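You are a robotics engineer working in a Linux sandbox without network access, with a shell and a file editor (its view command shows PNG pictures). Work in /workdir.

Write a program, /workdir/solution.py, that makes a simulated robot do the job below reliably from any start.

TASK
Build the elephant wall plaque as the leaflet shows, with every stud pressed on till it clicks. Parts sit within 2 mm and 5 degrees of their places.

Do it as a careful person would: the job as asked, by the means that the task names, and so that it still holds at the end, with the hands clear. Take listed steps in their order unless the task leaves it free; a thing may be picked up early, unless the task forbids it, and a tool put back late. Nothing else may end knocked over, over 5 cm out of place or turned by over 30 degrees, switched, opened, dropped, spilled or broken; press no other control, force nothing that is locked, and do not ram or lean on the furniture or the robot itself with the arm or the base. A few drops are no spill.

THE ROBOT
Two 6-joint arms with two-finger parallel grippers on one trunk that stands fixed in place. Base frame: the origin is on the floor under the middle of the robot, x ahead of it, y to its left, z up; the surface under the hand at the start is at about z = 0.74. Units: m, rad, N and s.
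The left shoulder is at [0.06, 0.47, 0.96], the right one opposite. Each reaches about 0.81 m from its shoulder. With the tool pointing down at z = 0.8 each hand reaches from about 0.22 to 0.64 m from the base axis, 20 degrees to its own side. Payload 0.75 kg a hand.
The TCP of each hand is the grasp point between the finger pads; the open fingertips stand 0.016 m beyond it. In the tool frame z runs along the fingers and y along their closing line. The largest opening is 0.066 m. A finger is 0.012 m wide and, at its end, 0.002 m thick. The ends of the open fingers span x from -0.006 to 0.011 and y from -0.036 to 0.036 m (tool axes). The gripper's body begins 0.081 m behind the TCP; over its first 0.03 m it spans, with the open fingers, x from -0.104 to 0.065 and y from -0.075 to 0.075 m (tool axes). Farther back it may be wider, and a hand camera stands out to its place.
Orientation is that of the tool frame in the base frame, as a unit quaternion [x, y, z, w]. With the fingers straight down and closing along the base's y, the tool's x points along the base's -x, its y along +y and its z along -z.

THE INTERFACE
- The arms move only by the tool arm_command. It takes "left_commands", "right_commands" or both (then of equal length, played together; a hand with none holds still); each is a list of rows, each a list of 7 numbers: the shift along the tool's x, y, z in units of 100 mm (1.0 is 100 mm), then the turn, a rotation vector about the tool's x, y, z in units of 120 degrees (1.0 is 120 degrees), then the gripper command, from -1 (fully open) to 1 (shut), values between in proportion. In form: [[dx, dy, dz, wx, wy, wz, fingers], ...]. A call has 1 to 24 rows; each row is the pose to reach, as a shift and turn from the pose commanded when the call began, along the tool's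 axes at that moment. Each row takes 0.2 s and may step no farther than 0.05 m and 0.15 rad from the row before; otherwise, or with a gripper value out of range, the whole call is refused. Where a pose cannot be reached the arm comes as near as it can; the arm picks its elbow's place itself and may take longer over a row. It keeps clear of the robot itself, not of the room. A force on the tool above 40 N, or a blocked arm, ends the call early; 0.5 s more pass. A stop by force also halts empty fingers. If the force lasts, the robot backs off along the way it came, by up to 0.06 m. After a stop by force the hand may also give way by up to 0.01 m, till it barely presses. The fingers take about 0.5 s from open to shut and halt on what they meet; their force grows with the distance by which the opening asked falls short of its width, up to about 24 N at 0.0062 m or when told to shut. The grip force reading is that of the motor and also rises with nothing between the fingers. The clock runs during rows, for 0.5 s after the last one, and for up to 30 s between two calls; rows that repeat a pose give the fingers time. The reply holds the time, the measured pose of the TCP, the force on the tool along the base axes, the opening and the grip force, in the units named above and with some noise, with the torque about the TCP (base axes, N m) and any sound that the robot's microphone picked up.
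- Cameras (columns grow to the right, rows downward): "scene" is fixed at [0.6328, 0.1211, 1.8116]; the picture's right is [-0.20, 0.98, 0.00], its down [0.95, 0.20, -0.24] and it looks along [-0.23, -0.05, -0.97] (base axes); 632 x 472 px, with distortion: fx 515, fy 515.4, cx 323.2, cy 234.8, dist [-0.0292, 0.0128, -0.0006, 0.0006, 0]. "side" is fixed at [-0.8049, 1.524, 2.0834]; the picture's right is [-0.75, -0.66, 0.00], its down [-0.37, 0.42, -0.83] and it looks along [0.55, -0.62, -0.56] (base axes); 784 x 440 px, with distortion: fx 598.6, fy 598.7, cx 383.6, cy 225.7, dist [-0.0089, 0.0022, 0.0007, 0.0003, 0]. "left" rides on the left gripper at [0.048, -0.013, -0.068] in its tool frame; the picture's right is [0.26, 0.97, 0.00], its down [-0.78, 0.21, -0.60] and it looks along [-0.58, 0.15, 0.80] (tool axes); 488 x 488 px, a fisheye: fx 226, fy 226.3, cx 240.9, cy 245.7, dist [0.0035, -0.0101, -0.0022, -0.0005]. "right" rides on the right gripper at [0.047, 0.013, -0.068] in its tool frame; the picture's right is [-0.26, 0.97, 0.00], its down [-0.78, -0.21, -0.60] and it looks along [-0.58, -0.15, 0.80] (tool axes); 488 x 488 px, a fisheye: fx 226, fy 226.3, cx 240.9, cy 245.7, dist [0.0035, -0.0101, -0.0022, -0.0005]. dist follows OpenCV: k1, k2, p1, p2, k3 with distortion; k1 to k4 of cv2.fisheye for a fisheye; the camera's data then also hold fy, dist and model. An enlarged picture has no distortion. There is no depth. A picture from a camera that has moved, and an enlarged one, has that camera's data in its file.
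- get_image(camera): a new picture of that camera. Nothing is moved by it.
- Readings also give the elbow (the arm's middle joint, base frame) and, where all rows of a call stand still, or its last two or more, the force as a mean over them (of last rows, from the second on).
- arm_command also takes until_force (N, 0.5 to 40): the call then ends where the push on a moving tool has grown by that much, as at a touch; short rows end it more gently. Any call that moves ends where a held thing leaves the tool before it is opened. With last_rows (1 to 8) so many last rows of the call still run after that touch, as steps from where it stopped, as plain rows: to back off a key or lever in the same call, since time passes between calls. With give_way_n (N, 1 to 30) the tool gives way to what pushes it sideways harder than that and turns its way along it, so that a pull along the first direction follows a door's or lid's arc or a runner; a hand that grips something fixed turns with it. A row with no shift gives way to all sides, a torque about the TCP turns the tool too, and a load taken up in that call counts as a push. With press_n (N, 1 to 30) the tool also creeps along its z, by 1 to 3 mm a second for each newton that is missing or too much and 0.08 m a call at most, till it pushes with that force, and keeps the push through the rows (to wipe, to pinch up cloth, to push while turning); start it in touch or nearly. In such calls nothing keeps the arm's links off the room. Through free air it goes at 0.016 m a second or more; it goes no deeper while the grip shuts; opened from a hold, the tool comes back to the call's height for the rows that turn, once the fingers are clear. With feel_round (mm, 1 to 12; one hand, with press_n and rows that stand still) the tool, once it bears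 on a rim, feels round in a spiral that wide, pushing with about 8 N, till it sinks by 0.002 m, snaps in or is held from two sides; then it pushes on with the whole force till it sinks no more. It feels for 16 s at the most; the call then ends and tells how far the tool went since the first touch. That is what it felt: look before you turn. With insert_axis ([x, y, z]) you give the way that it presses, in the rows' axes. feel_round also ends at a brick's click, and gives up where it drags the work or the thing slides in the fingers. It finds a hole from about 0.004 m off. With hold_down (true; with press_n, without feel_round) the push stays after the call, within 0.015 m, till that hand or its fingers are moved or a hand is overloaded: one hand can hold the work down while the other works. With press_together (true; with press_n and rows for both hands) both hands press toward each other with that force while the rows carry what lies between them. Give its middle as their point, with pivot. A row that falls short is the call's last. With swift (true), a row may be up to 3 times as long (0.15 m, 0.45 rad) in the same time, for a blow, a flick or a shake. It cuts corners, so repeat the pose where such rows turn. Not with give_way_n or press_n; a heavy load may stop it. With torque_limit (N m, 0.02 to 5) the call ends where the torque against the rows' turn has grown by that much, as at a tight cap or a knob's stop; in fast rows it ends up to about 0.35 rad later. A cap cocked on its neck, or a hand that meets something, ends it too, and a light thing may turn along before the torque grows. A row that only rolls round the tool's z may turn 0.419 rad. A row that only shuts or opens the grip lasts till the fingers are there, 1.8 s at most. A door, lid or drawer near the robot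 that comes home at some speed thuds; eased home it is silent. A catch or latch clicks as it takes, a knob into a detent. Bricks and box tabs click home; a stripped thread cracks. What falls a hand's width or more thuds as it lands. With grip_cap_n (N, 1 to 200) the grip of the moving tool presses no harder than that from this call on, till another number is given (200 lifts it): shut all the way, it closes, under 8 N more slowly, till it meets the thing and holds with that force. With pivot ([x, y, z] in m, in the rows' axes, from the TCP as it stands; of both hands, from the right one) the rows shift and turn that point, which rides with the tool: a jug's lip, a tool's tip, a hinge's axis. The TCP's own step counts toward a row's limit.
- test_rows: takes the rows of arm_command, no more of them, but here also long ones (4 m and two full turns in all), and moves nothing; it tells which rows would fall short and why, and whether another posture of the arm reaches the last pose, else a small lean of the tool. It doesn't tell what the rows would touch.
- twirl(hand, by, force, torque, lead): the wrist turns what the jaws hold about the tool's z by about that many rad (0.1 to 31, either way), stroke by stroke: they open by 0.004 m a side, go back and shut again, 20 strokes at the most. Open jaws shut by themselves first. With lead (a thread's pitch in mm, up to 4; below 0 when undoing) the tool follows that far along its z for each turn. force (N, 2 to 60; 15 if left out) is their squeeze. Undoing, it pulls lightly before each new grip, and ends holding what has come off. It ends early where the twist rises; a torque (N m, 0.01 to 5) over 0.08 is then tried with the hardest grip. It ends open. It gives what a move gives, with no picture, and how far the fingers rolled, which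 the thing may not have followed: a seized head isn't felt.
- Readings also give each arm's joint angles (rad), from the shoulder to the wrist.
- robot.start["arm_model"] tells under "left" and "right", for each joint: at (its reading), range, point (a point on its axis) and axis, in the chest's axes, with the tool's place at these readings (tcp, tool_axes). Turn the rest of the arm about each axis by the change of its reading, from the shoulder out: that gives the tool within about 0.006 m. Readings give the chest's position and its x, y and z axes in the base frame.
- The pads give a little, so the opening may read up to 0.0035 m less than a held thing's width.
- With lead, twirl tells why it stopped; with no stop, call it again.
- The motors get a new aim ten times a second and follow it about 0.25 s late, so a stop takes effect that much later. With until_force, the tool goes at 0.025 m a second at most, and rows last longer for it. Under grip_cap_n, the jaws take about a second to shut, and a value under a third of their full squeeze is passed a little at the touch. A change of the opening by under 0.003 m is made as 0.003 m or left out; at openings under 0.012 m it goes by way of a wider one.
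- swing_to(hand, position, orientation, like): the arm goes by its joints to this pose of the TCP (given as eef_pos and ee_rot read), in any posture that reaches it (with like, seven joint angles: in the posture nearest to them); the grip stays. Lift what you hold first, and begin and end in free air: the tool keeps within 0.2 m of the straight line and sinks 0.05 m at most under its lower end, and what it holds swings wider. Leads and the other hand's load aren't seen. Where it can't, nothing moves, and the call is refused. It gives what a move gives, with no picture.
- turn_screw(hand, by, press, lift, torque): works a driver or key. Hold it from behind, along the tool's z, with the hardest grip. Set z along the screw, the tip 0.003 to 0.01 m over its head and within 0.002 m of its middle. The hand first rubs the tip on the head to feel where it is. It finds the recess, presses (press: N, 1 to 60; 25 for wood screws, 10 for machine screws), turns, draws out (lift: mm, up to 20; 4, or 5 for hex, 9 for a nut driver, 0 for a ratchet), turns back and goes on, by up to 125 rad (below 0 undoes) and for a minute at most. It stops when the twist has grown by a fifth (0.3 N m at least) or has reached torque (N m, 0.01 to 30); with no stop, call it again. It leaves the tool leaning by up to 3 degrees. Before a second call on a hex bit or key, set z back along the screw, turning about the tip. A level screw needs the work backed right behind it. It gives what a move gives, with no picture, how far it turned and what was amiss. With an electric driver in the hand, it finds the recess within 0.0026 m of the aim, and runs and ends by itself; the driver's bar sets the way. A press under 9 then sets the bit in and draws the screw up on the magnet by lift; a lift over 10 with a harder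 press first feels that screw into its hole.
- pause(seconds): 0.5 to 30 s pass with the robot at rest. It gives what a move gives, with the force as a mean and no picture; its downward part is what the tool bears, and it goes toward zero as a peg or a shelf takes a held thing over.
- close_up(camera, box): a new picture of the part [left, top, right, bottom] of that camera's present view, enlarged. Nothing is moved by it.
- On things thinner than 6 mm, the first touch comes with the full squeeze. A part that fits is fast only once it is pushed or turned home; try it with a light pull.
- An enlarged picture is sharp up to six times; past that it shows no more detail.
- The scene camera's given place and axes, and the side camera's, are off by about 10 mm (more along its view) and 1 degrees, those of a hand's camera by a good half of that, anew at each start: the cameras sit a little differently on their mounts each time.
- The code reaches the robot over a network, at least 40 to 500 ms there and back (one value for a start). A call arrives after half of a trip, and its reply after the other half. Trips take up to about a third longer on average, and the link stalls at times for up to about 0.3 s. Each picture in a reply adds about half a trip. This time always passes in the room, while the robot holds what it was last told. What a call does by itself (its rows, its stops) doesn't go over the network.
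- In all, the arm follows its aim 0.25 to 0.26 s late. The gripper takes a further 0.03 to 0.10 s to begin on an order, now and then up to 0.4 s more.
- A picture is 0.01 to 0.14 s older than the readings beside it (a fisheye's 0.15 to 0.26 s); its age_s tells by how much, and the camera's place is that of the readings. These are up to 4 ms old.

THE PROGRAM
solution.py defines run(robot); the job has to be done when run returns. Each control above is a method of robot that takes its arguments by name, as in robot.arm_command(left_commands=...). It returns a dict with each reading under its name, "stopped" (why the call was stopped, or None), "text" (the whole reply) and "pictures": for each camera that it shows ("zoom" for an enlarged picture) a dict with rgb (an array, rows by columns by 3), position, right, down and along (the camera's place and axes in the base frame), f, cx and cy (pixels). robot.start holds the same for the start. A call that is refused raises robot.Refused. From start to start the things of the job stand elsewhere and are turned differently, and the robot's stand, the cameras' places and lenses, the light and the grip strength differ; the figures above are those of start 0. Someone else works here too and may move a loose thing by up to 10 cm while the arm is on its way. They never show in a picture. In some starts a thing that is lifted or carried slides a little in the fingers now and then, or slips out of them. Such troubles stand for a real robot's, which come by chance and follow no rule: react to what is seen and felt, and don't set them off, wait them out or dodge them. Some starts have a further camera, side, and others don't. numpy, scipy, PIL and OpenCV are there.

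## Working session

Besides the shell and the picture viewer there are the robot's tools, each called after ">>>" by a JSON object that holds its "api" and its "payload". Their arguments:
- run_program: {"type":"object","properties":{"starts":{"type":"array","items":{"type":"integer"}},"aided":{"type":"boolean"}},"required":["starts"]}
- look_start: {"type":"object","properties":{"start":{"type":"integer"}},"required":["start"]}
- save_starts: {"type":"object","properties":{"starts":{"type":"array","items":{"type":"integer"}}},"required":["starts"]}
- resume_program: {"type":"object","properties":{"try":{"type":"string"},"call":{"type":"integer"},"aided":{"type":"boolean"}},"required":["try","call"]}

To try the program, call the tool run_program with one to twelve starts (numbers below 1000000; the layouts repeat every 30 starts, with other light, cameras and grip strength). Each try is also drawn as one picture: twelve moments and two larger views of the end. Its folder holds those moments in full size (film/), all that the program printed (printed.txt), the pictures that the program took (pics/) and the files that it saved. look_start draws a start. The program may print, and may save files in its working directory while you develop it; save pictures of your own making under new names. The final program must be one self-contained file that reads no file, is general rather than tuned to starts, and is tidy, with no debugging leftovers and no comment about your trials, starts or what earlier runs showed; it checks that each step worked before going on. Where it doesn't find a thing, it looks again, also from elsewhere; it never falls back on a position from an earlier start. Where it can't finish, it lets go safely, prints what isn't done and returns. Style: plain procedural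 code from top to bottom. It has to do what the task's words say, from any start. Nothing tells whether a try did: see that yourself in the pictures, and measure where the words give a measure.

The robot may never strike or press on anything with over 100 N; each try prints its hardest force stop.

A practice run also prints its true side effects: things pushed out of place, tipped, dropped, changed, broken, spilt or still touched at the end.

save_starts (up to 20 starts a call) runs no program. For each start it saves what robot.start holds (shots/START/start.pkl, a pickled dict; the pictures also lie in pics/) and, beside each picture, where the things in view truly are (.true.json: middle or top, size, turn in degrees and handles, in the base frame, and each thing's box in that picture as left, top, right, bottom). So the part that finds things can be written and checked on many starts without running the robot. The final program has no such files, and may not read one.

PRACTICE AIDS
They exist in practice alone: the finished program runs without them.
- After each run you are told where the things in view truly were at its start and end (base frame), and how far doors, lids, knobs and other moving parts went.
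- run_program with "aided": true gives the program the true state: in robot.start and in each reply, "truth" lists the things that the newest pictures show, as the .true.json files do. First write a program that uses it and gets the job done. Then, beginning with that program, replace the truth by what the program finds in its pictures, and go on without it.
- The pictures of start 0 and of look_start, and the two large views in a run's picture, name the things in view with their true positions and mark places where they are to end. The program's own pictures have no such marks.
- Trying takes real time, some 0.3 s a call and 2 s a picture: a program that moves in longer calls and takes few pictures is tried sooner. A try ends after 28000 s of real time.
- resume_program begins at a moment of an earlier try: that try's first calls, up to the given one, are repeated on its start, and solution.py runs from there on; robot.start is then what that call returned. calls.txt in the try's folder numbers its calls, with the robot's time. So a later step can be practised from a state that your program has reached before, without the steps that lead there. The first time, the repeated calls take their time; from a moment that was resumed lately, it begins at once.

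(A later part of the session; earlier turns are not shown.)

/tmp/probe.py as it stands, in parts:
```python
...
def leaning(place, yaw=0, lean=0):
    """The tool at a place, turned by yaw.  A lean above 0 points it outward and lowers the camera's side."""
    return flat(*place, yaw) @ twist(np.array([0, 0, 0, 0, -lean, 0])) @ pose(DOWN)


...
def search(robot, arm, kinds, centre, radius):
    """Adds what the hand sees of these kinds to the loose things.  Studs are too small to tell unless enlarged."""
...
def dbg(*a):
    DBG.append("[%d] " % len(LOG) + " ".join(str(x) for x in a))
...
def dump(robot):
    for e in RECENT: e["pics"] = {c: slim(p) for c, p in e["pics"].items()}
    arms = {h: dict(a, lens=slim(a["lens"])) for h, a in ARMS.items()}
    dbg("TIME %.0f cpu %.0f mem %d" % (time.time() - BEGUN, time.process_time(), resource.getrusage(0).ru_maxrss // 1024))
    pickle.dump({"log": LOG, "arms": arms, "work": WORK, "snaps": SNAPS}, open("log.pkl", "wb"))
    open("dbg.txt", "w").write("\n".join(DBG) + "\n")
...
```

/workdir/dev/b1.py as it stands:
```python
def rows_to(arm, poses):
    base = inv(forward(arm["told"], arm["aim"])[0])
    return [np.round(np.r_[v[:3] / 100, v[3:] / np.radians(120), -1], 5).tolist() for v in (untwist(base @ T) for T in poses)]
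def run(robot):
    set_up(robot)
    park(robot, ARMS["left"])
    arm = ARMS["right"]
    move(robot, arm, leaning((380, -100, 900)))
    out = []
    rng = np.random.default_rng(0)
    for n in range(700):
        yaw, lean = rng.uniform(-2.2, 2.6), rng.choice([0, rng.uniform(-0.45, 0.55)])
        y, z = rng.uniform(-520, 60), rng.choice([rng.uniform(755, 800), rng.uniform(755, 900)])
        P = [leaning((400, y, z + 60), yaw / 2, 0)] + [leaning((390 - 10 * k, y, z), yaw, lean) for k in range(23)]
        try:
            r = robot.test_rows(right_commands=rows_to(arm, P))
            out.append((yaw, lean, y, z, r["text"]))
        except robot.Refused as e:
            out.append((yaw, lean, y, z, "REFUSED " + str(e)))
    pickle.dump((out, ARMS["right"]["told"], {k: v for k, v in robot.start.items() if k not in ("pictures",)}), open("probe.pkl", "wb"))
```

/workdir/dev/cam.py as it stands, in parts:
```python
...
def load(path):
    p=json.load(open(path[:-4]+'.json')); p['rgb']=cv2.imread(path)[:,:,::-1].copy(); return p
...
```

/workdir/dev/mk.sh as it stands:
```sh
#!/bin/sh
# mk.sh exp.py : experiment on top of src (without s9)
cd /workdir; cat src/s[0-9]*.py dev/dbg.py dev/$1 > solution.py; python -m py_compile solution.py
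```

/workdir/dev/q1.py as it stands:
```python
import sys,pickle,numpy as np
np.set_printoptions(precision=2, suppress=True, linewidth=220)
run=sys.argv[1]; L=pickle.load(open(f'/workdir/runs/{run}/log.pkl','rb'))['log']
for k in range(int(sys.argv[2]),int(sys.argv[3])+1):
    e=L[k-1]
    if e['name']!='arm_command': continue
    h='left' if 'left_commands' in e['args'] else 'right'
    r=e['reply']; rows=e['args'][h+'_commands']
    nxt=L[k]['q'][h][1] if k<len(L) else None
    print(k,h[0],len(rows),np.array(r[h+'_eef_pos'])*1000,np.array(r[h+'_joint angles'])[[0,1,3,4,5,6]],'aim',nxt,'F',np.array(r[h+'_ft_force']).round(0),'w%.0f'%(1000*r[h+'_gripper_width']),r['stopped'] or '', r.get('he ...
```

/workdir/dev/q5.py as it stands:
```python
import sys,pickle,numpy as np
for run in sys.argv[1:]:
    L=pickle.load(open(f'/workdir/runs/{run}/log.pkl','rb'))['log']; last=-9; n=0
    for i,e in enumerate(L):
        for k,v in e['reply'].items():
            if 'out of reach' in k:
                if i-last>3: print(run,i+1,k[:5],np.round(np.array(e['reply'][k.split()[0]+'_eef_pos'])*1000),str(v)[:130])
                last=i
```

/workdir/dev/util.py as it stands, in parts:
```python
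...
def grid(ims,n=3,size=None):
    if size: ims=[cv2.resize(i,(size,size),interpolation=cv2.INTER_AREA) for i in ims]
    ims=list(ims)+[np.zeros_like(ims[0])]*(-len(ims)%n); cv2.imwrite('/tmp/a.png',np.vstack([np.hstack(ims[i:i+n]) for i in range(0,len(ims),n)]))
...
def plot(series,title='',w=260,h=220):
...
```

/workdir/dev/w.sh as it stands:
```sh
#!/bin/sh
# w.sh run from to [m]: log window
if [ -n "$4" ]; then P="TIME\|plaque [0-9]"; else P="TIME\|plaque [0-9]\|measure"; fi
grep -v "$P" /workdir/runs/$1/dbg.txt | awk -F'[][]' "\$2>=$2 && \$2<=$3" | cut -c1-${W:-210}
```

>>> {"api": "run_program", "payload": {"starts": [4], "aided": true}}

```text
start 4: the program ran to its end; ended at 61 s after 702 calls; force stops 0; side effects: none; picture: runs/026_start4/film.png
truly, at the start (base frame, m): elephant plaque middle [0.473, 0.103, 0.765], turned -85.0 degrees; elephant body middle [0.327, 0.444, 0.75], turned -92.0 degrees; elephant trunk middle [0.429, 0.504, 0.75], turned -92.0 degrees; red howdah middle [0.537, -0.149, 0.75], turned -94.0 degrees; elephant head middle [0.426, 0.38, 0.75], turned -92.0 degrees; saddle cloth middle [0.676, 0.385, 0.745], turned -98.0 degrees; elephant ear middle [0.534, 0.401, 0.75], turned -12.0 degrees; elephant leg middle [0.343, -0.117, 0.75], turned -94.0 degrees; elephant leg middle [0.339, -0.172, 0.75], turned -94.0 degrees; elephant leg middle [0.335, -0.228, 0.75], turned -94.0 degrees; elephant leg middle [0.33, -0.284, 0.75], turned -94.0 degrees; mirror stud middle [0.465, -0.1, 0.75], turned 165.0 degrees; mirror stud middle [0.459, -0.146, 0.75], turned -71.0 degrees; mirror stud middle [0.478, -0.224, 0.75], turned 147.0 degrees; mirror stud middle [0.456, -0.259, 0.75], turned -94.0 degrees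; mirror stud middle [0.453, -0.301, 0.75], turned -94.0 degrees
truly, at the end (base frame, m): elephant plaque middle [0.473, 0.103, 0.765], turned -85.0 degrees; elephant body middle [0.327, 0.444, 0.75], turned -92.0 degrees; elephant trunk middle [0.429, 0.504, 0.75], turned -92.0 degrees; red howdah middle [0.537, -0.149, 0.75], turned -94.0 degrees; elephant head middle [0.426, 0.38, 0.75], turned -92.0 degrees; saddle cloth middle [0.676, 0.385, 0.745], turned -98.0 degrees; elephant ear middle [0.534, 0.401, 0.75], turned -12.0 degrees; elephant leg middle [0.343, -0.117, 0.75], turned -94.0 degrees; elephant leg middle [0.339, -0.172, 0.75], turned -94.0 degrees; elephant leg middle [0.335, -0.228, 0.75], turned -94.0 degrees; elephant leg middle [0.33, -0.284, 0.75], turned -94.0 degrees; mirror stud middle [0.465, -0.1, 0.75], turned 165.0 degrees; mirror stud middle [0.459, -0.146, 0.75], turned -71.0 degrees; mirror stud middle [0.478, -0.224, 0.75], turned 147.0 degrees; mirror stud middle [0.456, -0.259, 0.75], turned -94.0 degrees; mirror stud middle [0.453, -0.301, 0.75], turned -94.0 degrees
```

```bash
cd /workdir/dev && cat > b2.py <<'E'
from util import *
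import re,collections
out,chain,st=pickle.load(open('../runs/026_start4/probe.pkl','rb'))
print(chain['range'], chain['at'], chain['points'])
C=collections.Counter(); D=[]
for yaw,lean,y,z,t in out:
    m=re.search(r'\(row (\d+): ([^;]*); short by ([\d.]+) m and ([\d.]+) rad',t)
    C[m.group(2) if m else t[:40]]+=1
    if m: D.append((yaw,lean,y,z,390-10*(int(m.group(1))-2),float(m.group(3))*1000,m.group(2)))
print(C)
for d in sorted([d for d in D if d[1]==0 and 'body' in d[-1] and d[3]<800]): print('%.0f y%.0f z%.0f x%.0f short %.0f'%(np.degrees(d[0]),*d[2:6]),end=' | ')
pickle.dump(D,open('/tmp/D.pkl','wb'))
E
python b2.py | cut -c1-7000
```

```text
[[-3.05  3.05]
 [-1.82  1.22]
 [ 0.03  3.11]
 [-3.05  3.05]
 [-1.83  2.2 ]
 [-3.05  3.05]] [ 0.53  0.21  1.43 -0.    1.53  0.53] [[  60.1 -470.1  911.9]
 [  60.1 -470.1  959.9]
 [ 163.9 -409.3 1241.1]
 [ 336.  -308.4 1227.5]
 [ 422.1 -258.  1220.6]
 [ 420.1 -259.3 1115.9]]
Counter({"the arm would meet the robot's body": 557, 'every row is in reach': 65, 'joint 2 at its end (1 is at the shoulder)': 36, 'the arm is stretched': 23, 'joint 6 at its end (1 is at the shoulder)': 17, "the arm can't take that pose from this posture": 2})
-125 y-415 z785 x230 short 11 | -121 y-364 z763 x230 short 11 | -120 y-253 z780 x230 short 11 | -118 y-230 z759 x240 short 9 | -115 y-504 z757 x240 short 11 | -109 y-272 z774 x230 short 11 | -109 y-422 z755 x240 short 13 | -108 y-387 z791 x230 short 8 | -106 y-152 z779 x230 short 10 | -105 y-307 z793 x230 short 7 | -105 y-360 z760 x240 short 13 | -105 y-300 z756 x240 short 13 | -104 y-148 z798 x230 short 6 | -104 y-475 z771 x240 short 5 | -104 y-485 z796 x240 short 4 | -103 y-96 z772 x230 short 10 | -103 y-381 z763 x230 short 10 | -101 y-508 z784 x240 short 6 | -101 y-51 z777 x230 short 10 | -101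 y-204 z774 x230 short 10 | -100 y-337 z769 x230 short 10 | -100 y-88 z784 x230 short 8 | -96 y-160 z794 x230 short 5 | -96 y-376 z798 x230 short 5 | -95 y-230 z766 x230 short 7 | -93 y-35 z786 x230 short 6 | -93 y-142 z791 x230 short 5 | -93 y-58 z785 x230 short 6 | -91 y24 z757 x240 short 11 | -90 y-425 z794 x230 short 13 | -89 y-77 z786 x230 short 5 | -88 y3 z790 x230 short 5 | -87 y-121 z800 x220 short 13 | -85 y-43 z789 x230 short 5 | -85 y-159 z785 x230 short 6 | -84 y-223 z764 x230 short 7 | -84 y-26 z784 x230 short 6 | -83 y-232 z792 x230 short 5 | -79 y-195 z790 x230 short 6 | -78 y-140 z769 x230 short 8 | -77 y-308 z780 x230 short 8 | -76 y-193 z764 x230 short 10 | -76 y-46 z768 x230 short 10 | -74 y-239 z767 x230 short 10 | -72 y-168 z772 x230 short 10 | -71 y-459 z783 x230 short 11 | -68 y-375 z771 x230 short 11 | -67 y-233 z797 x230 short 6 | -67 y-8 z758 x240 short 11 | -65 y-187 z765 x230 short 11 | -65 y-507 z770 x230 short 11 | -64 y-446 z764 x230 short 11 | -63 y-156 z781 x230 short 11 | -59 y-493 z796 x230 short 8 | -58 y-101 z757 x240 short 8 | -51 y-413 z766 x230 short 8 | -50 y-491 z791 x230 short 7 | -49 y-362 z781 x230 short 8 | -49 y-320 z795 x230 short 4 | -49 y-85 z798 x220 short 11 | -49 y-275 z763 x230 short 9 | -47 y-445 z767 x230 short 8 | -47 y-328 z790 x230 short 6 | -46 y-388 z794 x220 short 11 | -46 y-10 z756 x230 short 9 | -44 y-315 z786 x230 short 6 | -44 y-448 z785 x230 short 7 | -43 y-412 z764 x230 short 6 | -42 y-1 z762 x230 short 5 | -42 y-366 z794 x220 short 10 | -39 y-498 z766 x230 short 5 | -39 y-383 z770 x230 short 5 | -38 y-274 z796 x220 short 7 | -36 y-254 z766 x220 short 13 | -36 y-232 z786 x220 short 12 | -35 y-36 z759 x220 short 12 | -34 y-438 z789 x220 short 10 | -34 y-495 z764 x220 short 12 | -34 y-16 z761 x220 short 10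 | -32 y-202 z770 x220 short 10 | -31 y-224 z779 x220 short 10 | -28 y-23 z780 x220 short 8 | -26 y-455 z755 x220 short 7 | -25 y-471 z797 x210 short 8 | -24 y-340 z757 x220 short 6 | -23 y-314 z765 x220 short 5 | -23 y-419 z772 x220 short 4 | -21 y-246 z776 x210 short 13 | -20 y-330 z789 x210 short 10 | -18 y-248 z761 x220 short 7 | -17 y-228 z787 x210 short 9 | -15 y-8 z781 x210 short 8 | -14 y-260 z784 x210 short 7 | -6 y-55 z781 x200 short 9 | -5 y-273 z783 x200 short 8 | -4 y-190 z779 x200 short 7 | -3 y-114 z756 x230 short 5 | -3 y-108 z793 x190 short 10 | -1 y-496 z778 x230 short 4 | 2 y-147 z791 x190 short 11 | 3 y-30 z777 x200 short 7 | 5 y-2 z767 x200 short 9 | 6 y-495 z781 x230 short 6 | 8 y-318 z793 x200 short 5 | 12 y19 z758 x230 short 4 | 14 y-41 z774 x210 short 6 | 15 y6 z761 x220 short 10 | 15 y-189 z788 x210 short 7 | 17 y21 z793 x200 short 13 | 19 y-81 z760 x220 short 12 | 19 y-60 z764 x210 short 10 | 19 y-244 z781 x210 short 11 | 20 y-257 z756 x230 short 5 | 22 y-249 z793 x210 short 7 | 22 y-193 z799 x210 short 4 | 24 y-409 z786 x220 short 6 | 25 y-260 z779 x220 short 7 | 26 y-351 z799 x210 short 6 | 26 y-262 z757 x220 short 14 | 27 y-340 z774 x220 short 7 | 27 y-79 z782 x220 short 6 | 27 y-177 z799 x210 short 8 | 29 y27 z764 x220 short 8 | 30 y-74 z800 x210 short 9 | 31 y-107 z785 x220 short 8 | 31 y-477 z776 x220 short 12 | 34 y-473 z776 x220 short 12 | 37 y-511 z796 x220 short 8 | 37 y-65 z772 x220 short 14 | 39 y-520 z777 x230 short 5 | 39 y-22 z776 x230 short 4 | 40 y-332 z768 x230 short 5 | 41 y-51 z798 x220 short 7 | 44 y-196 z758 x230 short 8 | 46 y-95 z797 x220 short 9 | 47 y-157 z777 x230 short 8 | 47 y-231 z763 x230 short 8 | 49 y-510 z792 x230 short 6 | 51 y-435 z781 x230 short 8 | 53 y-342 z798 x220 short 12 | 54 y-328 z756 x240 short 5 |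 55 y-316 z757 x240 short 6 | 56 y-253 z768 x230 short 11 | 56 y-296 z775 x230 short 11 | 58 y-416 z780 x230 short 11 | 58 y-248 z761 x230 short 11 | 71 y-70 z793 x230 short 6 | 71 y-405 z797 x230 short 7 | 72 y-250 z781 x230 short 10 | 74 y-32 z774 x230 short 10 | 79 y-112 z792 x230 short 6 | 81 y-288 z771 x230 short 8 | 82 y-336 z794 x230 short 6 | 82 y-271 z757 x240 short 11 | 85 y-520 z799 x230 short 12 | 86 y-334 z782 x230 short 7 | 86 y15 z773 x230 short 8 | 89 y-329 z759 x240 short 11 | 89 y-501 z799 x240 short 4 | 92 y16 z782 x230 short 5 | 94 y-4 z775 x230 short 7 | 96 y-171 z782 x230 short 7 | 97 y-281 z792 x230 short 6 | 100 y-409 z782 x230 short 9 | 100 y-310 z767 x230 short 10 | 101 y-508 z758 x250 short 4 | 102 y-88 z767 x230 short 10 | 103 y-362 z774 x230 short 10 | 113 y-175 z776 x230 short 11 | 115 y-371 z769 x230 short 11 | 116 y-409 z770 x230 short 11 | 118 y-353 z781 x230 short 11 | 119 y-195 z783 x230 short 10 | 119 y-421 z766 x240 short 4 | 120 y10 z773 x230 short 11 | 121 y-107 z781 x230 short 10 | 124 y-31 z755 x240 short 8 | 124 y-1 z760 x240 short 7 | 125 y-145 z789 x230 short 7 | 129 y25 z773 x230 short 9 | 129 y-166 z785 x230 short 7 | 136 y-73 z768 x230 short 7 | 136 y7 z795 x220 short 11 | 136 y-506 z799 x230 short 12 | 136 y-123 z775 x230 short 6 | 136 y-375 z774 x230 short 6 | 138 y-176 z776 x230 short 6 | 138 y-252 z764 x230 short 5 | 140 y-487 z765 x250 short 11 | 144 y-269 z786 x220 short 11 | 147 y-26 z774 x220 short 11 | 147 y-48 z759 x220 short 11 | 147 y-275 z794 x220 short 5 | 
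```

```bash
cd /workdir/dev && cat > b3.py <<'E'
from util import *
from scipy.optimize import differential_evolution
D=[d for d in pickle.load(open('/tmp/D.pkl','rb')) if 'body' in d[-1]]
P=np.array([leaning((d[4]+min(d[5],10)-2,d[2],d[3]),d[0],d[1]) for d in D])
def pts(p):
    return np.array([[x,s*y,z] for x,y,z in p.reshape(-1,3) for s in (1,-1)])
def xlim(p,P):
    X0,Z0=p[:2]; Q=np.einsum('nij,mj->nmi',P[:,:3,:3],pts(p[2:]))+P[:,None,:3,3]
    # distance to the box x<X0,z<Z0
    dx,dz=Q[...,0]-X0,Q[...,2]-Z0
    return np.where((dx>0)&(dz>0),np.hypot(dx,dz),np.maximum(dx,dz)).min(1)
def loss(p): return np.log1p((xlim(p,P)/4)**2).mean()
for n in (2,3):
    b=[(100,200),(800,930)]+[(-120,120),(0,100),(-200,20)]*n
    r=differential_evolution(loss,b,seed=1,maxiter=400,popsize=20,tol=1e-3); e=xlim(r.x,P)
    print(r.fun,r.x.round(),np.percentile(e,[1,5,25,50,75,95,99]).round())
    for k in np.argsort(-e)[:8]: print('  ',np.degrees(D[k][:2]).round(),np.round(D[k][2:6]),e[k].round())
print([ (np.degrees(d[:2]).round().tolist(),np.round(d[2:6]).tolist()) for d in pickle.load(open('/tmp/D.pkl','rb')) if 'joint 2' in d[-1]])
E
time python b3.py
```

```text
1.0039527797974552 [200. 885.  -4.  20.   3.   4.  44. -90.] [-16.  -9.  -4.   0.   5.  14.  28.]
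   [148. -18.] [-277.  767.  290.    7.] 51.0
   [140.   0.] [-487.  765.  250.   11.] 33.0
   [133. -24.] [-82. 775. 280.   7.] 30.0
   [135. -24.] [-504.  785.  280.    6.] 29.0
   [6. 6.] [-255.  757.  240.    8.] 29.0
   [-0. 17.] [-468.  774.  250.   12.] 28.0
   [-1.  0.] [-496.  778.  230.    4.] 28.0
   [-3.  0.] [-114.  756.  230.    5.] 27.0
0.794828415505251 [ 200.  891.   -1.   96. -133.    4.   39.  -81.   -6.   19.   -3.] [-18.  -9.  -3.   0.   4.  10.  22.]
   [-1.  0.] [-496.  778.  230.    4.] 28.0
   [-3.  0.] [-114.  756.  230.    5.] 27.0
   [6. 0.] [-495.  781.  230.    6.] 26.0
   [ 3. -5.] [-503.  786.  220.    6.] 25.0
   [6. 6.] [-255.  757.  240.    8.] 24.0
   [-0. 17.] [-468.  774.  250.   12.] 22.0
   [-18.  31.] [-432.  856.  220.    6.] 22.0
   [-5.  2.] [-123.  760.  230.    5.] 21.0
[([116.0, 3.0], [57.0, 769.0, 400.0, 33.0]), ([-100.0, -26.0], [55.0, 767.0, 400.0, 30.0]), ([-123.0, 0.0], [44.0, 795.0, 400.0, 22.0]), ([137.0, 0.0], [27.0, 773.0, 400.0, 3.0]), ([-79.0, 21.0], [25.0, 788.0, 390.0, 60.0]), ([113.0, -6.0], [19.0, 812.0, 390.0, 52.0]), ([-32.0, 21.0], [30.0, 769.0, 400.0, 7.0]), ([42.0, -21.0], [-32.0, 831.0, 390.0, 16.0]), ([123.0, 14.0], [41.0, 770.0, 400.0, 18.0]), ([-36.0, 8.0], [58.0, 784.0, 400.0, 36.0]), ([30.0, 0.0], [45.0, 759.0, 400.0, 21.0]), ([-61.0, 0.0], [54.0, 766.0, 400.0, 31.0]), ([111.0, 0.0], [46.0, 781.0, 400.0, 23.0]), ([-81.0, 20.0], [30.0, 817.0, 400.0, 12.0]), ([-4.0, -23.0], [10.0, 782.0, 390.0, 39.0]), ([-14.0, -11.0], [44.0, 781.0, 400.0, 22.0]), ([-125.0, 18.0], [30.0, 816.0, 400.0, 14.0]), ([142.0, 17.0], [25.0, 793.0, 400.0, 6.0]), ([32.0, 0.0], [46.0, 775.0, 400.0, 23.0]), ([-26.0, -10.0], [37.0, 774.0, 400.0, 13.0]), ([105.0, 0.0], [47.0, 758.0, 400.0, 23.0]), ([-98.0, -0.0], [56.0, 759.0, 400.0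, 30.0]), ([-25.0, -18.0], [40.0, 758.0, 400.0, 16.0]), ([-75.0, 0.0], [40.0, 779.0, 400.0, 16.0]), ([36.0, -11.0], [12.0, 790.0, 390.0, 36.0]), ([-13.0, 0.0], [44.0, 792.0, 400.0, 22.0]), ([104.0, 0.0], [39.0, 802.0, 400.0, 19.0]), ([-6.0, 0.0], [40.0, 783.0, 400.0, 17.0]), ([64.0, 0.0], [54.0, 766.0, 400.0, 30.0]), ([-123.0, 0.0], [50.0, 785.0, 400.0, 27.0]), ([9.0, -15.0], [-5.0, 787.0, 390.0, 8.0]), ([-13.0, 0.0], [41.0, 784.0, 400.0, 19.0]), ([21.0, 0.0], [38.0, 757.0, 400.0, 13.0]), ([-98.0, 0.0], [52.0, 813.0, 400.0, 32.0]), ([-101.0, 0.0], [58.0, 760.0, 400.0, 33.0]), ([-92.0, 0.0], [59.0, 771.0, 400.0, 34.0])]
real	0m23.791s
user	0m24.297s
sys	0m0.052s
```

```bash
cd /workdir/dev && cat > b4.py <<'E'
from util import *
D=[d for d in pickle.load(open('/tmp/D.pkl','rb')) if 'body' in d[-1]]
A=np.array([d[:6] for d in D]); X=A[:,4]+np.minimum(A[:,5],10)-2
ims=[]
for lo,hi in ((-.5,-.25),(-.25,-.01),(-.01,.01),(.01,.2),(.2,.38),(.38,.6)):
    s=(A[:,1]>lo)&(A[:,1]<hi); S=[]
    for zl,zh,c in ((750,775,(0,0,255)),(775,800,(0,160,0)),(800,840,(255,0,0)),(840,900,(0,0,0))):
        k=s&(A[:,3]>zl)&(A[:,3]<zh); S.append((np.degrees(A[k,0]),X[k],c))
    S.append(([-130,150],[170,340],(255,255,255)))
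    ims.append(plot(S,'lean %.2f'%((lo+hi)/2),400,300))
grid(ims,3)
E
python b4.py
```

```text
(no output)
```

View /tmp/a.png

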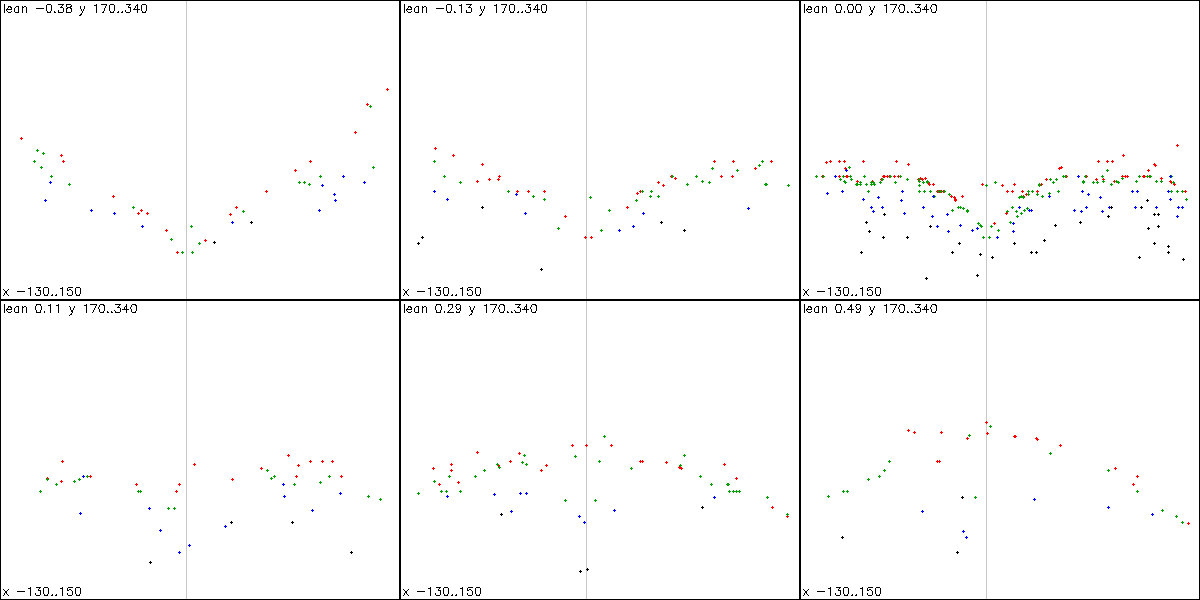

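```bash
cd /workdir && sed -i 's/range(700)/range(300)/; s/rng.uniform(-2.2, 2.6), rng.choice(\[0, rng.uniform(-0.45, 0.55)\])/rng.uniform(2.0, 3.5), rng.uniform(-0.47, 0.3)/; s/rng.uniform(-520, 60)/rng.uniform(-250, -60)/' dev/b1.py && sh dev/mk.sh b1.py
```

```text
(no output)
```

>>> {"api": "run_program", "payload": {"starts": [6], "aided": true}}

```text
start 6: the program ran to its end; ended at 32 s after 302 calls; force stops 0; side effects: none; picture: runs/027_start6/film.png
truly, at the start (base frame, m): elephant plaque middle [0.371, 0.124, 0.765], turned -105.0 degrees; elephant body middle [0.281, 0.449, 0.75], turned -92.0 degrees; elephant trunk middle [0.383, 0.507, 0.75], turned -92.0 degrees; red howdah middle [0.508, -0.132, 0.75], turned -90.0 degrees; elephant head middle [0.379, 0.383, 0.75], turned -92.0 degrees; saddle cloth middle [0.488, 0.499, 0.75], turned -92.0 degrees; elephant ear middle [0.51, 0.406, 0.75], turned 31.0 degrees; elephant leg middle [0.313, -0.114, 0.75], turned -90.0 degrees; elephant leg middle [0.293, -0.184, 0.75], turned 85.0 degrees; elephant leg middle [0.313, -0.226, 0.75], turned -90.0 degrees; elephant leg middle [0.313, -0.282, 0.75], turned -90.0 degrees; mirror stud middle [0.438, -0.102, 0.75], turned 83.0 degrees; mirror stud middle [0.469, -0.19, 0.75], turned -34.0 degrees; mirror stud middle [0.436, -0.204, 0.75], turned -90.0 degrees; mirror stud middle [0.436, -0.248, 0.75], turned -90.0 degrees; mirror stud middle [0.436, -0.29, 0.75], turned -90.0 degrees
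truly, at the end (base frame, m): elephant plaque middle [0.371, 0.124, 0.765], turned -105.0 degrees; elephant body middle [0.281, 0.449, 0.75], turned -92.0 degrees; elephant trunk middle [0.383, 0.507, 0.75], turned -92.0 degrees; red howdah middle [0.508, -0.132, 0.75], turned -90.0 degrees; elephant head middle [0.379, 0.383, 0.75], turned -92.0 degrees; saddle cloth middle [0.488, 0.499, 0.75], turned -92.0 degrees; elephant ear middle [0.51, 0.406, 0.75], turned 31.0 degrees; elephant leg middle [0.313, -0.114, 0.75], turned -90.0 degrees; elephant leg middle [0.293, -0.184, 0.75], turned 85.0 degrees; elephant leg middle [0.313, -0.226, 0.75], turned -90.0 degrees; elephant leg middle [0.313, -0.282, 0.75], turned -90.0 degrees; mirror stud middle [0.438, -0.102, 0.75], turned 83.0 degrees; mirror stud middle [0.469, -0.19, 0.75], turned -34.0 degrees; mirror stud middle [0.436, -0.204, 0.75], turned -90.0 degrees; mirror stud middle [0.436, -0.248, 0.75], turned -90.0 degrees; mirror stud middle [0.436, -0.29, 0.75], turned -90.0 degrees
```

```bash
cd /workdir/dev && cat > b3.py <<'E'
from util import *
import re
from scipy.optimize import differential_evolution
D=[]
for f in ('026_start4','027_start6'):
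  for yaw,lean,y,z,t in pickle.load(open(f'../runs/{f}/probe.pkl','rb'))[0]:
    m=re.search(r'\(row (\d+): ([^;]*); short by ([\d.]+) m and ([\d.]+) rad',t)
    if m and 'body' in m.group(2): D.append((yaw,lean,y,z,390-10*(int(m.group(1))-2),float(m.group(3))*1000,m.group(2)))
print(len(D))
P=np.array([leaning((d[4]+min(d[5],10)-2,d[2],d[3]),d[0],d[1]) for d in D])
def pts(p):
    return np.array([[x,s*y,z] for x,y,z in p.reshape(-1,3) for s in (1,-1)])
def xlim(p,P):
    X0,Z0=p[:2]; Q=np.einsum('nij,mj->nmi',P[:,:3,:3],pts(p[2:]))+P[:,None,:3,3]
    return np.maximum(Q[...,0]-X0,Q[...,2]-Z0).min(1)
def loss(p):
    e=xlim(p,P); return np.where(e>0,4*e,-e).mean()
for n in (3,4):
    b=[(140,200),(790,880)]+[(-130,120),(0,100),(-130,20)]*n
    r=differential_evolution(loss,b,seed=1,maxiter=500,popsize=15,tol=1e-3); e=xlim(r.x,P)
    print(r.fun,r.x.round(),np.percentile(e,[1,5,25,50,75,95,99]).round())
    for k in np.argsort(-e)[:4]: print('  ',np.degrees(D[k][:2]).round(),np.round(D[k][2:6]),e[k].round())
pickle.dump(P,open('/tmp/P.pkl','wb'))
E
time python b3.py
```

```text
742
10.946903143852696 [ 200.  880.   -3.   42.    8.  -90.    8. -113.   28.   28.  -91.] [-30. -24. -12.  -6.  -1.   6.  10.]
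   [-18.  31.] [-432.  856.  220.    6.] 18.0
   [-5. 19.] [-414.  838.  210.    4.] 14.0
   [-81.  20.] [-253.  761.  250.    6.] 13.0
   [75.  6.] [-318.  755.  250.    4.] 12.0
7.569183747873067 [ 200.  880.  -84.    6. -130.   30.   22.  -93.    1.   16.   17.   -4.   48.  -50.] [-20. -15.  -9.  -5.  -1.   3.   7.]
   [-18.  31.] [-432.  856.  220.    6.] 21.0
   [140.   0.] [-487.  765.  250.   11.] 15.0
   [-57.  30.] [-460.  759.  260.   10.] 11.0
   [71. 11.] [-477.  838.  230.    5.] 8.0
real	0m48.371s
user	0m49.896s
sys	0m0.048s
```

```bash
cd /workdir/dev && python q5.py 023_start1 023_start13 023_start3 024_start16 024_start17 024_start18 024_start5 024_start7 | cut -c1-200; grep -n "TROUBLE" ../runs/024_start16/dbg.txt | head -3; grep -h "^\[[0-9]*\] sink" ../runs/02[34]_*/dbg.txt | awk '{n=split($NF,a,"/"); if (a[2]>1.2 && a[1]<2.5) print}' | cut -c1-220 | head -70
```

```text
285:[787] TROUBLE a tray's rim is in the way beside the yellow stud
431:[1156] TROUBLE the mirror stud doesn't sit at its place
459:[1275] TROUBLE no mirror stud is to be seen
[209] sink s498 25.2/0.5/3 20.4/2.8/3 20.4/3.1/2 19.5/3.1/2 16.3/0.6/1 16.2/1.2/1 16.0/0.9/2 15.4/1.0/1 14.5/0.6/3 11.6/1.0/3 11.3/1.0/4 10.3/1.0/3 6.4/1.0/3 1.4/1.1/5 1.1/1.1/6 0.9/1.3/8 0.8/1.4/9 0.7/1.6/10
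[227] sink s334 16.7/1.4/3 9.6/2.0/4 8.9/2.4/4 7.6/2.2/3 -0.1/2.0/5
[240] sink s528 15.4/0.4/3 7.0/1.0/2 1.4/2.2/3 -0.1/1.9/5
[255] sink s522 15.9/0.2/2 12.6/1.4/1 8.9/3.9/3 6.0/2.0/2 4.4/3.2/3 -0.3/1.4/3
[296] sink s372 14.3/0.5/4 10.8/1.5/4 6.2/0.9/4 0.2/1.3/3
[405] sink s523 18.5/1.5/3 11.8/1.9/3 10.5/0.7/3 7.4/0.9/4 -0.5/1.8/2
[447] sink s509 17.2/1.7/4 11.9/2.1/3 11.2/1.9/3 9.4/0.9/2 6.6/0.6/4 -2.6/1.7/3
[574] sink s476 16.5/1.1/3 12.2/1.4/3 5.8/1.4/4 -0.3/1.6/2
[812] sink s529 12.6/0.9/3 5.5/1.5/3 4.3/1.9/3 4.1/1.8/3 2.5/1.3/3 1.6/1.5/3 0.3/1.9/3
[846] sink s526 11.4/1.7/2 5.7/0.8/2 2.1/1.0/3 -0.2/1.4/4
[935] sink s516 17.2/2.2/3 9.6/1.7/3 8.6/1.9/4 6.6/2.5/3 0.6/2.4/2
[1014] sink s516 17.4/2.4/2 10.6/1.0/1 7.7/1.5/2 2.9/3.8/3 -0.6/1.9/3
[1104] sink s441 17.3/3.2/3 10.2/2.6/4 9.5/1.8/3 9.3/1.6/4 8.0/0.6/2 2.0/1.0/3 -1.2/1.6/4
[1116] sink s522 14.9/1.8/2 7.7/1.0/3 0.2/2.3/4
[1131] sink s513 17.4/1.3/2 11.9/1.4/3 6.0/1.6/2 -0.3/1.6/3
[1156] sink s504 12.5/1.0/2 9.2/3.3/2 8.5/4.1/3 7.1/3.0/1 7.0/2.8/2 7.1/2.7/3 4.3/0.5/0 3.8/0.5/1 2.9/0.4/4 1.4/0.6/4 1.2/0.8/7 1.1/1.0/8 1.0/1.0/9 0.8/1.3/11
[1248] sink s481 14.5/0.6/4 10.1/1.4/3 6.9/1.4/4 -0.7/1.9/3
[1260] sink s538 13.1/1.8/3 7.8/1.2/3 0.5/2.3/2
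[1275] sink s516 17.4/2.5/3 11.1/1.2/3 3.4/2.3/3 -1.3/3.3/3
[1322] sink s486 15.0/1.6/3 9.7/3.1/2 8.9/1.8/2 7.7/1.6/3 0.6/1.5/4
[1334] sink s537 13.0/1.2/3 5.1/2.4/3 0.7/3.1/3
[1388] sink s452 15.4/0.2/3 10.7/1.1/3 4.6/2.7/4 -0.8/1.4/3
[189] sink s519 13.1/0.6/3 6.9/0.4/3 4.0/0.9/2 0.6/1.6/2
[258] sink s481 15.1/0.7/3 10.9/1.1/3 5.4/1.6/3 -0.1/2.1/3
[282] sink s510 16.6/1.4/3 12.7/1.5/2 7.1/2.5/3 0.5/1.9/3
[316] sink s492 11.8/1.6/3 4.9/1.5/3 3.7/1.4/2 2.2/1.2/2 2.1/1.2/3 1.5/1.4/2 0.7/1.4/4 0.6/1.4/4
[347] sink s516 15.8/3.1/2 11.5/3.3/3 5.4/2.6/2 3.6/1.4/3 0.4/1.4/5
[397] sink s515 12.7/1.3/3 5.4/1.4/3 4.2/1.4/2 2.5/1.7/3 2.2/1.6/3 1.2/2.2/4 -2.2/2.8/2
[468] sink s512 15.2/2.4/3 10.8/2.7/3 10.0/2.5/3 8.8/1.6/3 7.7/1.8/2 -0.5/2.1/3
[624] sink s480 12.5/0.6/4 4.6/1.3/2 -0.1/1.5/4
[883] sink s427 16.4/0.8/4 10.8/1.2/3 6.0/1.5/3 0.4/1.3/4
[913] sink s519 17.3/3.4/2 16.0/5.7/3 10.8/2.9/3 8.8/1.7/2 7.8/1.1/2 3.5/2.0/3 0.6/1.9/4
[1194] sink s505 14.5/0.0/4 8.0/0.6/3 2.5/1.4/4 -0.0/2.7/6
[1208] sink s525 16.4/1.7/2 12.7/0.5/3 7.0/1.7/3 0.6/2.6/1
[1282] sink s494 16.7/2.1/2 14.1/2.5/4 12.7/3.4/3 11.4/2.6/1 8.9/1.3/0 9.0/2.2/2 7.9/1.3/1 3.2/2.1/4 -0.6/1.8/4
[1315] sink s520 9.6/2.0/3 2.8/2.9/3 2.2/2.3/2 1.6/1.3/2 1.7/1.2/2 1.6/0.7/3 1.5/0.7/4 1.5/1.6/5
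[1333] sink s481 16.4/0.3/2 10.6/0.6/3 5.2/1.6/3 -1.2/2.1/3
[1455] sink s569 11.9/0.6/2 5.4/0.7/4 1.1/1.3/4 0.8/1.9/6
[1508] sink s523 15.5/1.3/2 13.2/2.0/3 11.3/1.9/3 9.9/1.8/2 9.7/1.7/3 8.1/1.0/3 5.0/1.1/3 -1.2/1.7/3
[81] sink s229 15.6/1.0/4 11.8/0.9/4 6.3/1.1/4 -0.5/1.6/4
[134] sink s504 13.8/1.9/2 6.4/1.6/2 2.2/2.7/3 1.2/2.9/2 0.3/2.3/2
[195] sink s506 13.7/0.1/2 7.6/0.4/2 4.6/1.3/4 1.7/2.6/3 0.4/2.1/4
[308] sink s520 12.4/2.7/4 5.4/1.9/3 4.0/1.3/2 3.6/1.0/2 -0.1/1.6/3
[336] sink s535 13.9/2.1/3 8.5/1.4/3 2.9/1.3/2 0.5/1.6/4
[353] sink s502 17.9/1.9/3 12.2/3.2/3 11.0/4.0/1 7.4/0.4/-1 7.4/2.8/3 0.5/2.0/4
[427] sink s400 16.4/0.1/3 11.7/1.0/4 4.8/2.1/4 0.5/2.1/4
[598] sink s580 8.9/2.2/2 5.9/0.9/2 1.1/0.6/4 1.0/1.0/3 1.0/1.5/3 0.8/2.1/5
[658] sink s324 14.3/0.5/3 11.5/0.9/4 7.1/1.0/3 -0.4/2.2/4
[724] sink s512 10.1/1.8/2 6.6/1.5/2 5.9/1.3/2 5.9/0.5/2 3.9/0.7/2 3.9/0.8/5 3.8/0.7/5 3.8/0.9/5 3.4/1.1/6 2.4/2.1/7 0.7/3.5/9 0.2/3.7/10
[931] sink s571 8.5/2.3/2 4.8/2.3/2 2.2/2.7/1 1.8/1.2/2 1.7/0.9/1 1.4/1.0/4 1.4/1.6/4 1.7/2.4/4 0.7/2.9/5
[947] sink s569 12.4/2.6/2 5.7/0.6/3 1.2/1.0/3 1.1/1.5/5
[1053] sink s549 11.6/4.4/4 2.1/2.0/3 2.0/1.9/1 1.6/1.9/4 1.6/1.7/4 1.4/1.4/4 1.4/1.4/5
[1071] sink s435 13.8/1.5/3 11.6/1.7/2 10.0/2.2/1 8.4/2.4/3 7.9/2.3/2 1.3/2.3/2 0.1/1.9/2
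[153] sink s458 15.8/0.9/3 11.8/0.2/3 6.7/1.2/3 -1.7/2.0/3
[165] sink s548 15.2/2.7/2 12.6/5.8/3 6.2/3.3/2 3.9/2.4/3 0.1/1.7/5
[179] sink s527 17.2/1.2/2 12.1/0.7/3 5.2/0.4/3 -2.3/1.7/3
[216] sink s404 17.6/0.3/2 10.2/0.7/2 4.6/2.2/3 -1.1/2.5/2
[227] sink s551 16.3/1.5/3 8.9/1.8/3 2.9/2.1/3 0.7/1.4/2
[315] sink s372 17.4/2.4/4 9.6/1.8/3 8.5/0.8/3 6.1/0.8/4 -0.7/1.8/3
[375] sink s584 13.8/0.8/2 13.1/2.1/1 7.9/1.5/1 5.9/1.1/3 -3.2/2.5/4
[422] sink s550 16.5/3.8/3 12.2/3.0/3 10.8/1.8/2 10.0/1.1/3 7.3/0.8/2 0.5/1.5/2
[515] sink s508 31.9/9.5/2 24.7/8.7/3 17.0/4.3/2 11.2/3.1/3 3.9/2.0/3 1.4/1.7/6 1.2/1.6/9
[357] sink s474 16.4/0.2/3 12.5/0.6/3 5.1/1.9/3 -1.5/2.8/4
[459] sink s551 8.5/2.8/4 8.2/2.9/3 7.7/2.8/3 2.0/2.7/4 1.0/2.7/7 1.0/2.6/8 0.9/2.6/11
[595] sink s494 25.7/0.9/3 25.5/0.8/6 19.7/1.1/4 19.5/1.1/4 19.2/1.0/4 18.9/1.1/4 18.6/1.1/3 18.5/1.2/4 18.3/1.2/3 18.2/1.3/3 18.1/1.3/3 16.8/1.4/3 13.6/1.5/4 6.5/1.3/4 0.3/1.3/7
[649] sink s438 15.9/2.6/3 12.7/1.4/2 5.8/1.7/4 -0.8/2.1/4
[694] sink s446 17.2/2.4/3 11.2/1.1/3 6.0/1.3/3 -0.3/1.6/3
[714] sink s546 0.1/1.7/6
[724] sink s548 11.7/1.8/3 6.9/1.5/2 4.7/0.5/2 1.8/0.8/3 1.2/1.4/6
[743] sink s461 16.8/2.8/3 12.6/2.2/3 12.0/1.6/2 11.8/0.9/3 5.3/1.6/3 -1.8/3.2/4
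```

```bash
cd /workdir/dev && W=260 sh w.sh 024_start16 1125 1157 m; python q1.py 024_start16 1136 1148 | cut -c1-200
```

```text
[1125] sink s498 15.8/1.0/3 11.3/1.5/3 10.2/1.6/3 10.2/1.0/2 6.1/1.8/2 -0.0/0.7/4
[1126] picked mirror stud left -0.0 width 15.1/16.1
[1129] measure mirror stud outline 84 0.88 [ 0.3 -0.1  1.   1.9  0.3  0. ] lines 142 0.99 [ 0.3 -0.1  1.  -0.   0.7  0. ]
[1134] measure mirror stud outline 59 0.61 [ 0.1 -0.2  0.5 -0.3  1.6  0. ] lines 139 0.97 [ 0.1 -0.2 -0.2  0.4 -0.4  0. ]
[1137] measure mirror stud outline 59 0.61 [-0.1  0.   0.6  1.2 -0.2 -0. ] lines 138 0.96 [-0.1  0.1 -0.1 -0.2  0.2 -0. ]
[1137] lined up [ 2.   0.7 11.6  0.3 -0.4  0.1]
[1150] sink s559 10.4/2.2/3 8.2/1.2/1 8.0/1.7/3 8.5/1.9/3 8.2/1.5/2 8.3/2.0/2 5.1/0.8/1 4.9/0.5/0 3.6/0.1/3 3.3/0.4/6 3.2/0.7/6 2.6/1.5/8 1.8/2.3/7 0.6/3.0/9
[1155] measure mirror stud outline 30 0.31 [-3.8 -0.8 -4.3  0.2  0.3  0. ] lines 76 0.53 [-3.6 -0.9 -0.2 -0.2  1.1  0. ]
[1156] measure mirror stud outline 37 0.39 [ 0.1 -0.3 -6.2  1.3 -0.4 -0. ] lines 77 0.53 [-0.6 -0.6 -0.8  0.7  0.3  0. ]
[1156] TROUBLE the mirror stud doesn't sit at its place
1138 l 2 [521.2  46.1 799.5] [0.68 0.95 0.97 0.25 0.9  2.52] aim [0.68 0.93 0.98 0.25 0.89 2.52] F [-8.  8.  1.] w15  
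1139 l 2 [521.5  45.2 799.3] [0.68 0.95 0.96 0.25 0.9  2.52] aim [0.67 0.93 0.97 0.26 0.9  2.51] F [-11.   8.   3.] w15  
1140 l 2 [522.3  44.8 799.7] [0.68 0.95 0.96 0.25 0.9  2.51] aim [0.67 0.93 0.98 0.26 0.9  2.51] F [-4.  2.  3.] w15  
1141 l 2 [523.5  45.8 799.5] [0.68 0.95 0.96 0.26 0.9  2.51] aim [0.67 0.93 0.98 0.26 0.89 2.5 ] F [-2.  0.  2.] w15  
1142 l 2 [523.9  45.7 799.5] [0.68 0.95 0.96 0.26 0.9  2.51] aim [0.67 0.93 0.99 0.26 0.89 2.5 ] F [-0. -0.  2.] w15  
1143 l 2 [523.   47.  796.3] [0.68 0.95 0.98 0.26 0.89 2.51] aim [0.68 0.92 1.   0.26 0.88 2.51] F [ 7. -5.  1.] w15  
1144 l 2 [522.7  46.8 796.1] [0.68 0.95 0.98 0.26 0.89 2.51] aim [0.68 0.92 1.   0.26 0.88 2.51] F [ 3. -2.  0.] w15  
1145 l 2 [522.3  46.7 794.8] [0.68 0.95 0.98 0.26 0.88 2.51] aim [0.68 0.93 1.   0.26 0.87 2.51] F [ 5. -3.  3.] w15  
1146 l 2 [522.4  46.5 794.5] [0.68 0.95 0.98 0.26 0.87 2.51] aim [0.68 0.93 1.01 0.26 0.86 2.51] F [ 4. -2.  6.] w15  
1147 l 2 [522.4  46.3 794.4] [0.68 0.95 0.98 0.26 0.87 2.51] aim [0.68 0.94 1.01 0.26 0.86 2.5 ] F [ 2. -0.  6.] w15  
1148 l 2 [522.7  45.4 793.7] [0.68 0.95 0.99 0.26 0.86 2.51] aim [0.68 0.94 1.01 0.26 0.85 2.5 ] F [1. 0. 8.] w15  
```

```bash
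cd /workdir/dev && cat > q6.py <<'E'
import sys,re,glob
# stud put-on sinks and what followed
for run in sys.argv[1:]:
    L=open(f'/workdir/runs/{run}/dbg.txt').read().split('\n'); kind=None; out=[]
    for i,l in enumerate(L):
        if 'PLAN' in l: kind=l.split()[2]+l.split()[3]
        if 'sink' in l and 'lined up' in L[i-1] and 'stud' in kind:
            chk=next((m for m in L[i+1:i+14] if 'CHECK' in m or 'TROUBLE' in m or 'STUCK' in m),'')
            out.append(kind[0]+' '+l.split()[2]+' '+l.split()[-1]+'>'+''.join(re.findall(r'\[ ?-?\d+\.\d',chk)).replace('[',' ').replace('  ',' ')+('T' if 'TROUBLE' in chk else 'S' if 'STUCK' in chk else ''))
    print(run,' | '.join(out))
E
python q6.py 023_start1 023_start13 023_start3 024_start16 024_start17 024_start5 024_start7 024_start8 024_start6
```

```text
023_start1 y s547 0.5/0.9/4> 1.5 0.3 | y s513 -0.3/1.2/6> 1.5 0.5 | m s547 0.0/0.3/2> 1.6 0.3 | m s488 0.2/0.3/3> 0.7 0.1 | m s462 -0.3/0.6/4> 1.2 0.5 | m s491 0.2/0.4/2> 1.2 0.1 | b s569 -0.3/0.3/5> 1.4 0.6
023_start13 y s504 0.4/0.4/4> 1.7 0.4 | y s569 0.6/0.8/2> 1.5 0.3 | y s517 0.0/0.4/6> 1.6 0.2 | y s513 -0.1/0.1/5> 1.2 0.4 | m s485 -0.1/0.3/5> 1.4 0.1 | m s491 3.7/0.4/10> 5.2 -0.8S | m s485 0.2/0.7/5> 1.5 0.3 | m s571 -0.1/0.2/4> 1.1 0.4 | b s436 2.7/0.7/9> 2.6 0.1S
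023_start3 y s571 0.7/1.1/2> 1.3 0.6 | y s531 -0.1/0.4/4> 1.4 0.5 | y s522 0.1/0.9/3> 1.5 0.2 | y s512 0.2/3.7/10> 1.5 0.2 | m s471 0.2/0.3/5> 1.2 0.6 | m s494 0.5/0.9/2> 1.1 0.4 | m s566 -0.1/0.5/5> 1.2 0.1 | m s552 0.5/1.0/3> 1.3 0.7 | m s536 0.2/1.0/4> 0.8 0.6 | b s496 0.6/0.9/3> 1.0 0.5
024_start16 y s550 0.6/0.3/3> 1.7 0.7 | y s545 3.5/0.8/10> 1.6 0.6 | y s546 -0.1/0.4/5> 1.5 0.8 | y s585 0.1/0.4/3> 1.9 0.5 | m s526 0.4/0.1/3> 1.0 0.2 | m s568 -0.0/0.5/5> 1.4 0.3 | m s502 -0.3/0.5/4> 1.0 0.4
024_start17 y s574 0.4/0.2/4> 1.4 0.5 | y s517 0.4/1.0/5> 1.5 0.5 | y s518 0.4/0.2/4> 1.5 0.3 | y s526 0.4/0.5/4> 1.6 0.2 | m s493 -0.2/0.2/7> 0.8 0.2 | m s541 0.1/0.0/4> 1.6 0.1 | m s577 -0.1/1.8/-0> 1.5 0.6 | m s567 0.7/0.8/4> 1.4 0.5 | b s490 3.2/0.3/10> 1.1 0.2
024_start5 y s570 0.4/0.4/2> 1.7 0.6 | y s537 2.8/0.9/9> 1.4 0.3 | y s535 0.4/0.6/7> 1.7 0.2 | m s378 0.5/0.5/3> 1.1 0.4 | m s485 0.0/0.8/3> 1.1 0.1 | m s496 0.0/0.3/3> 1.8 0.3 | m s480 3.0/1.2/10> 0.8 0.3 | m s500 0.6/0.6/3> 1.1 0.5 | b s513 -0.5/0.6/4> 1.7 0.2
024_start7 y s498 0.1/0.2/4> 1.4 0.4 | y s484 0.3/0.6/3> 1.3 0.3 | y s451 0.3/0.1/4> 1.4 0.4 | m s584 0.6/0.6/4> 1.2 0.3 | m s496 0.0/1.1/6> 1.3 0.2 | m s538 0.6/1.1/5> 1.4 0.4 | m s508 0.1/0.6/3> 1.0 0.0 | m s495 0.1/0.4/3> 1.1 0.3 | b s576 0.4/0.5/4> 1.3 0.3
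024_start8 y s501 -0.2/0.4/6> 1.3 0.1 | y s546 -0.0/0.5/4> 1.6 0.8 | y s535 0.5/0.7/4> 1.3 0.3 | y s511 0.5/0.8/4> 1.6 0.1 | m s485 -0.4/0.7/4> 0.9 0.0 | m s504 -0.3/0.2/4> 1.4 0.3 | m s523 0.2/0.6/3> 1.3 0.4 | m s541 -0.1/0.6/4> 1.3 0.6 | b s452 0.2/0.1/4> 1.6 0.1
024_start6 y s392 0.1/0.2/6> 1.3 0.5 | y s573 0.1/0.5/4> 1.8 0.6 | y s425 0.5/0.5/4> 1.1 0.3 | y s523 -0.4/0.4/4> 1.5 0.0 | y s495 3.1/1.7/10> 1.6 0.5 | m s433 0.1/0.3/4> 1.5 0.2 | m s472 0.1/0.7/4> 1.2 0.4 | m s563 -0.0/1.0/4> 1.2 0.3 | m s492 3.6/0.5/9> 1.1 0.2 | m s525 1.8/0.5/11> 1.3 0.2
```

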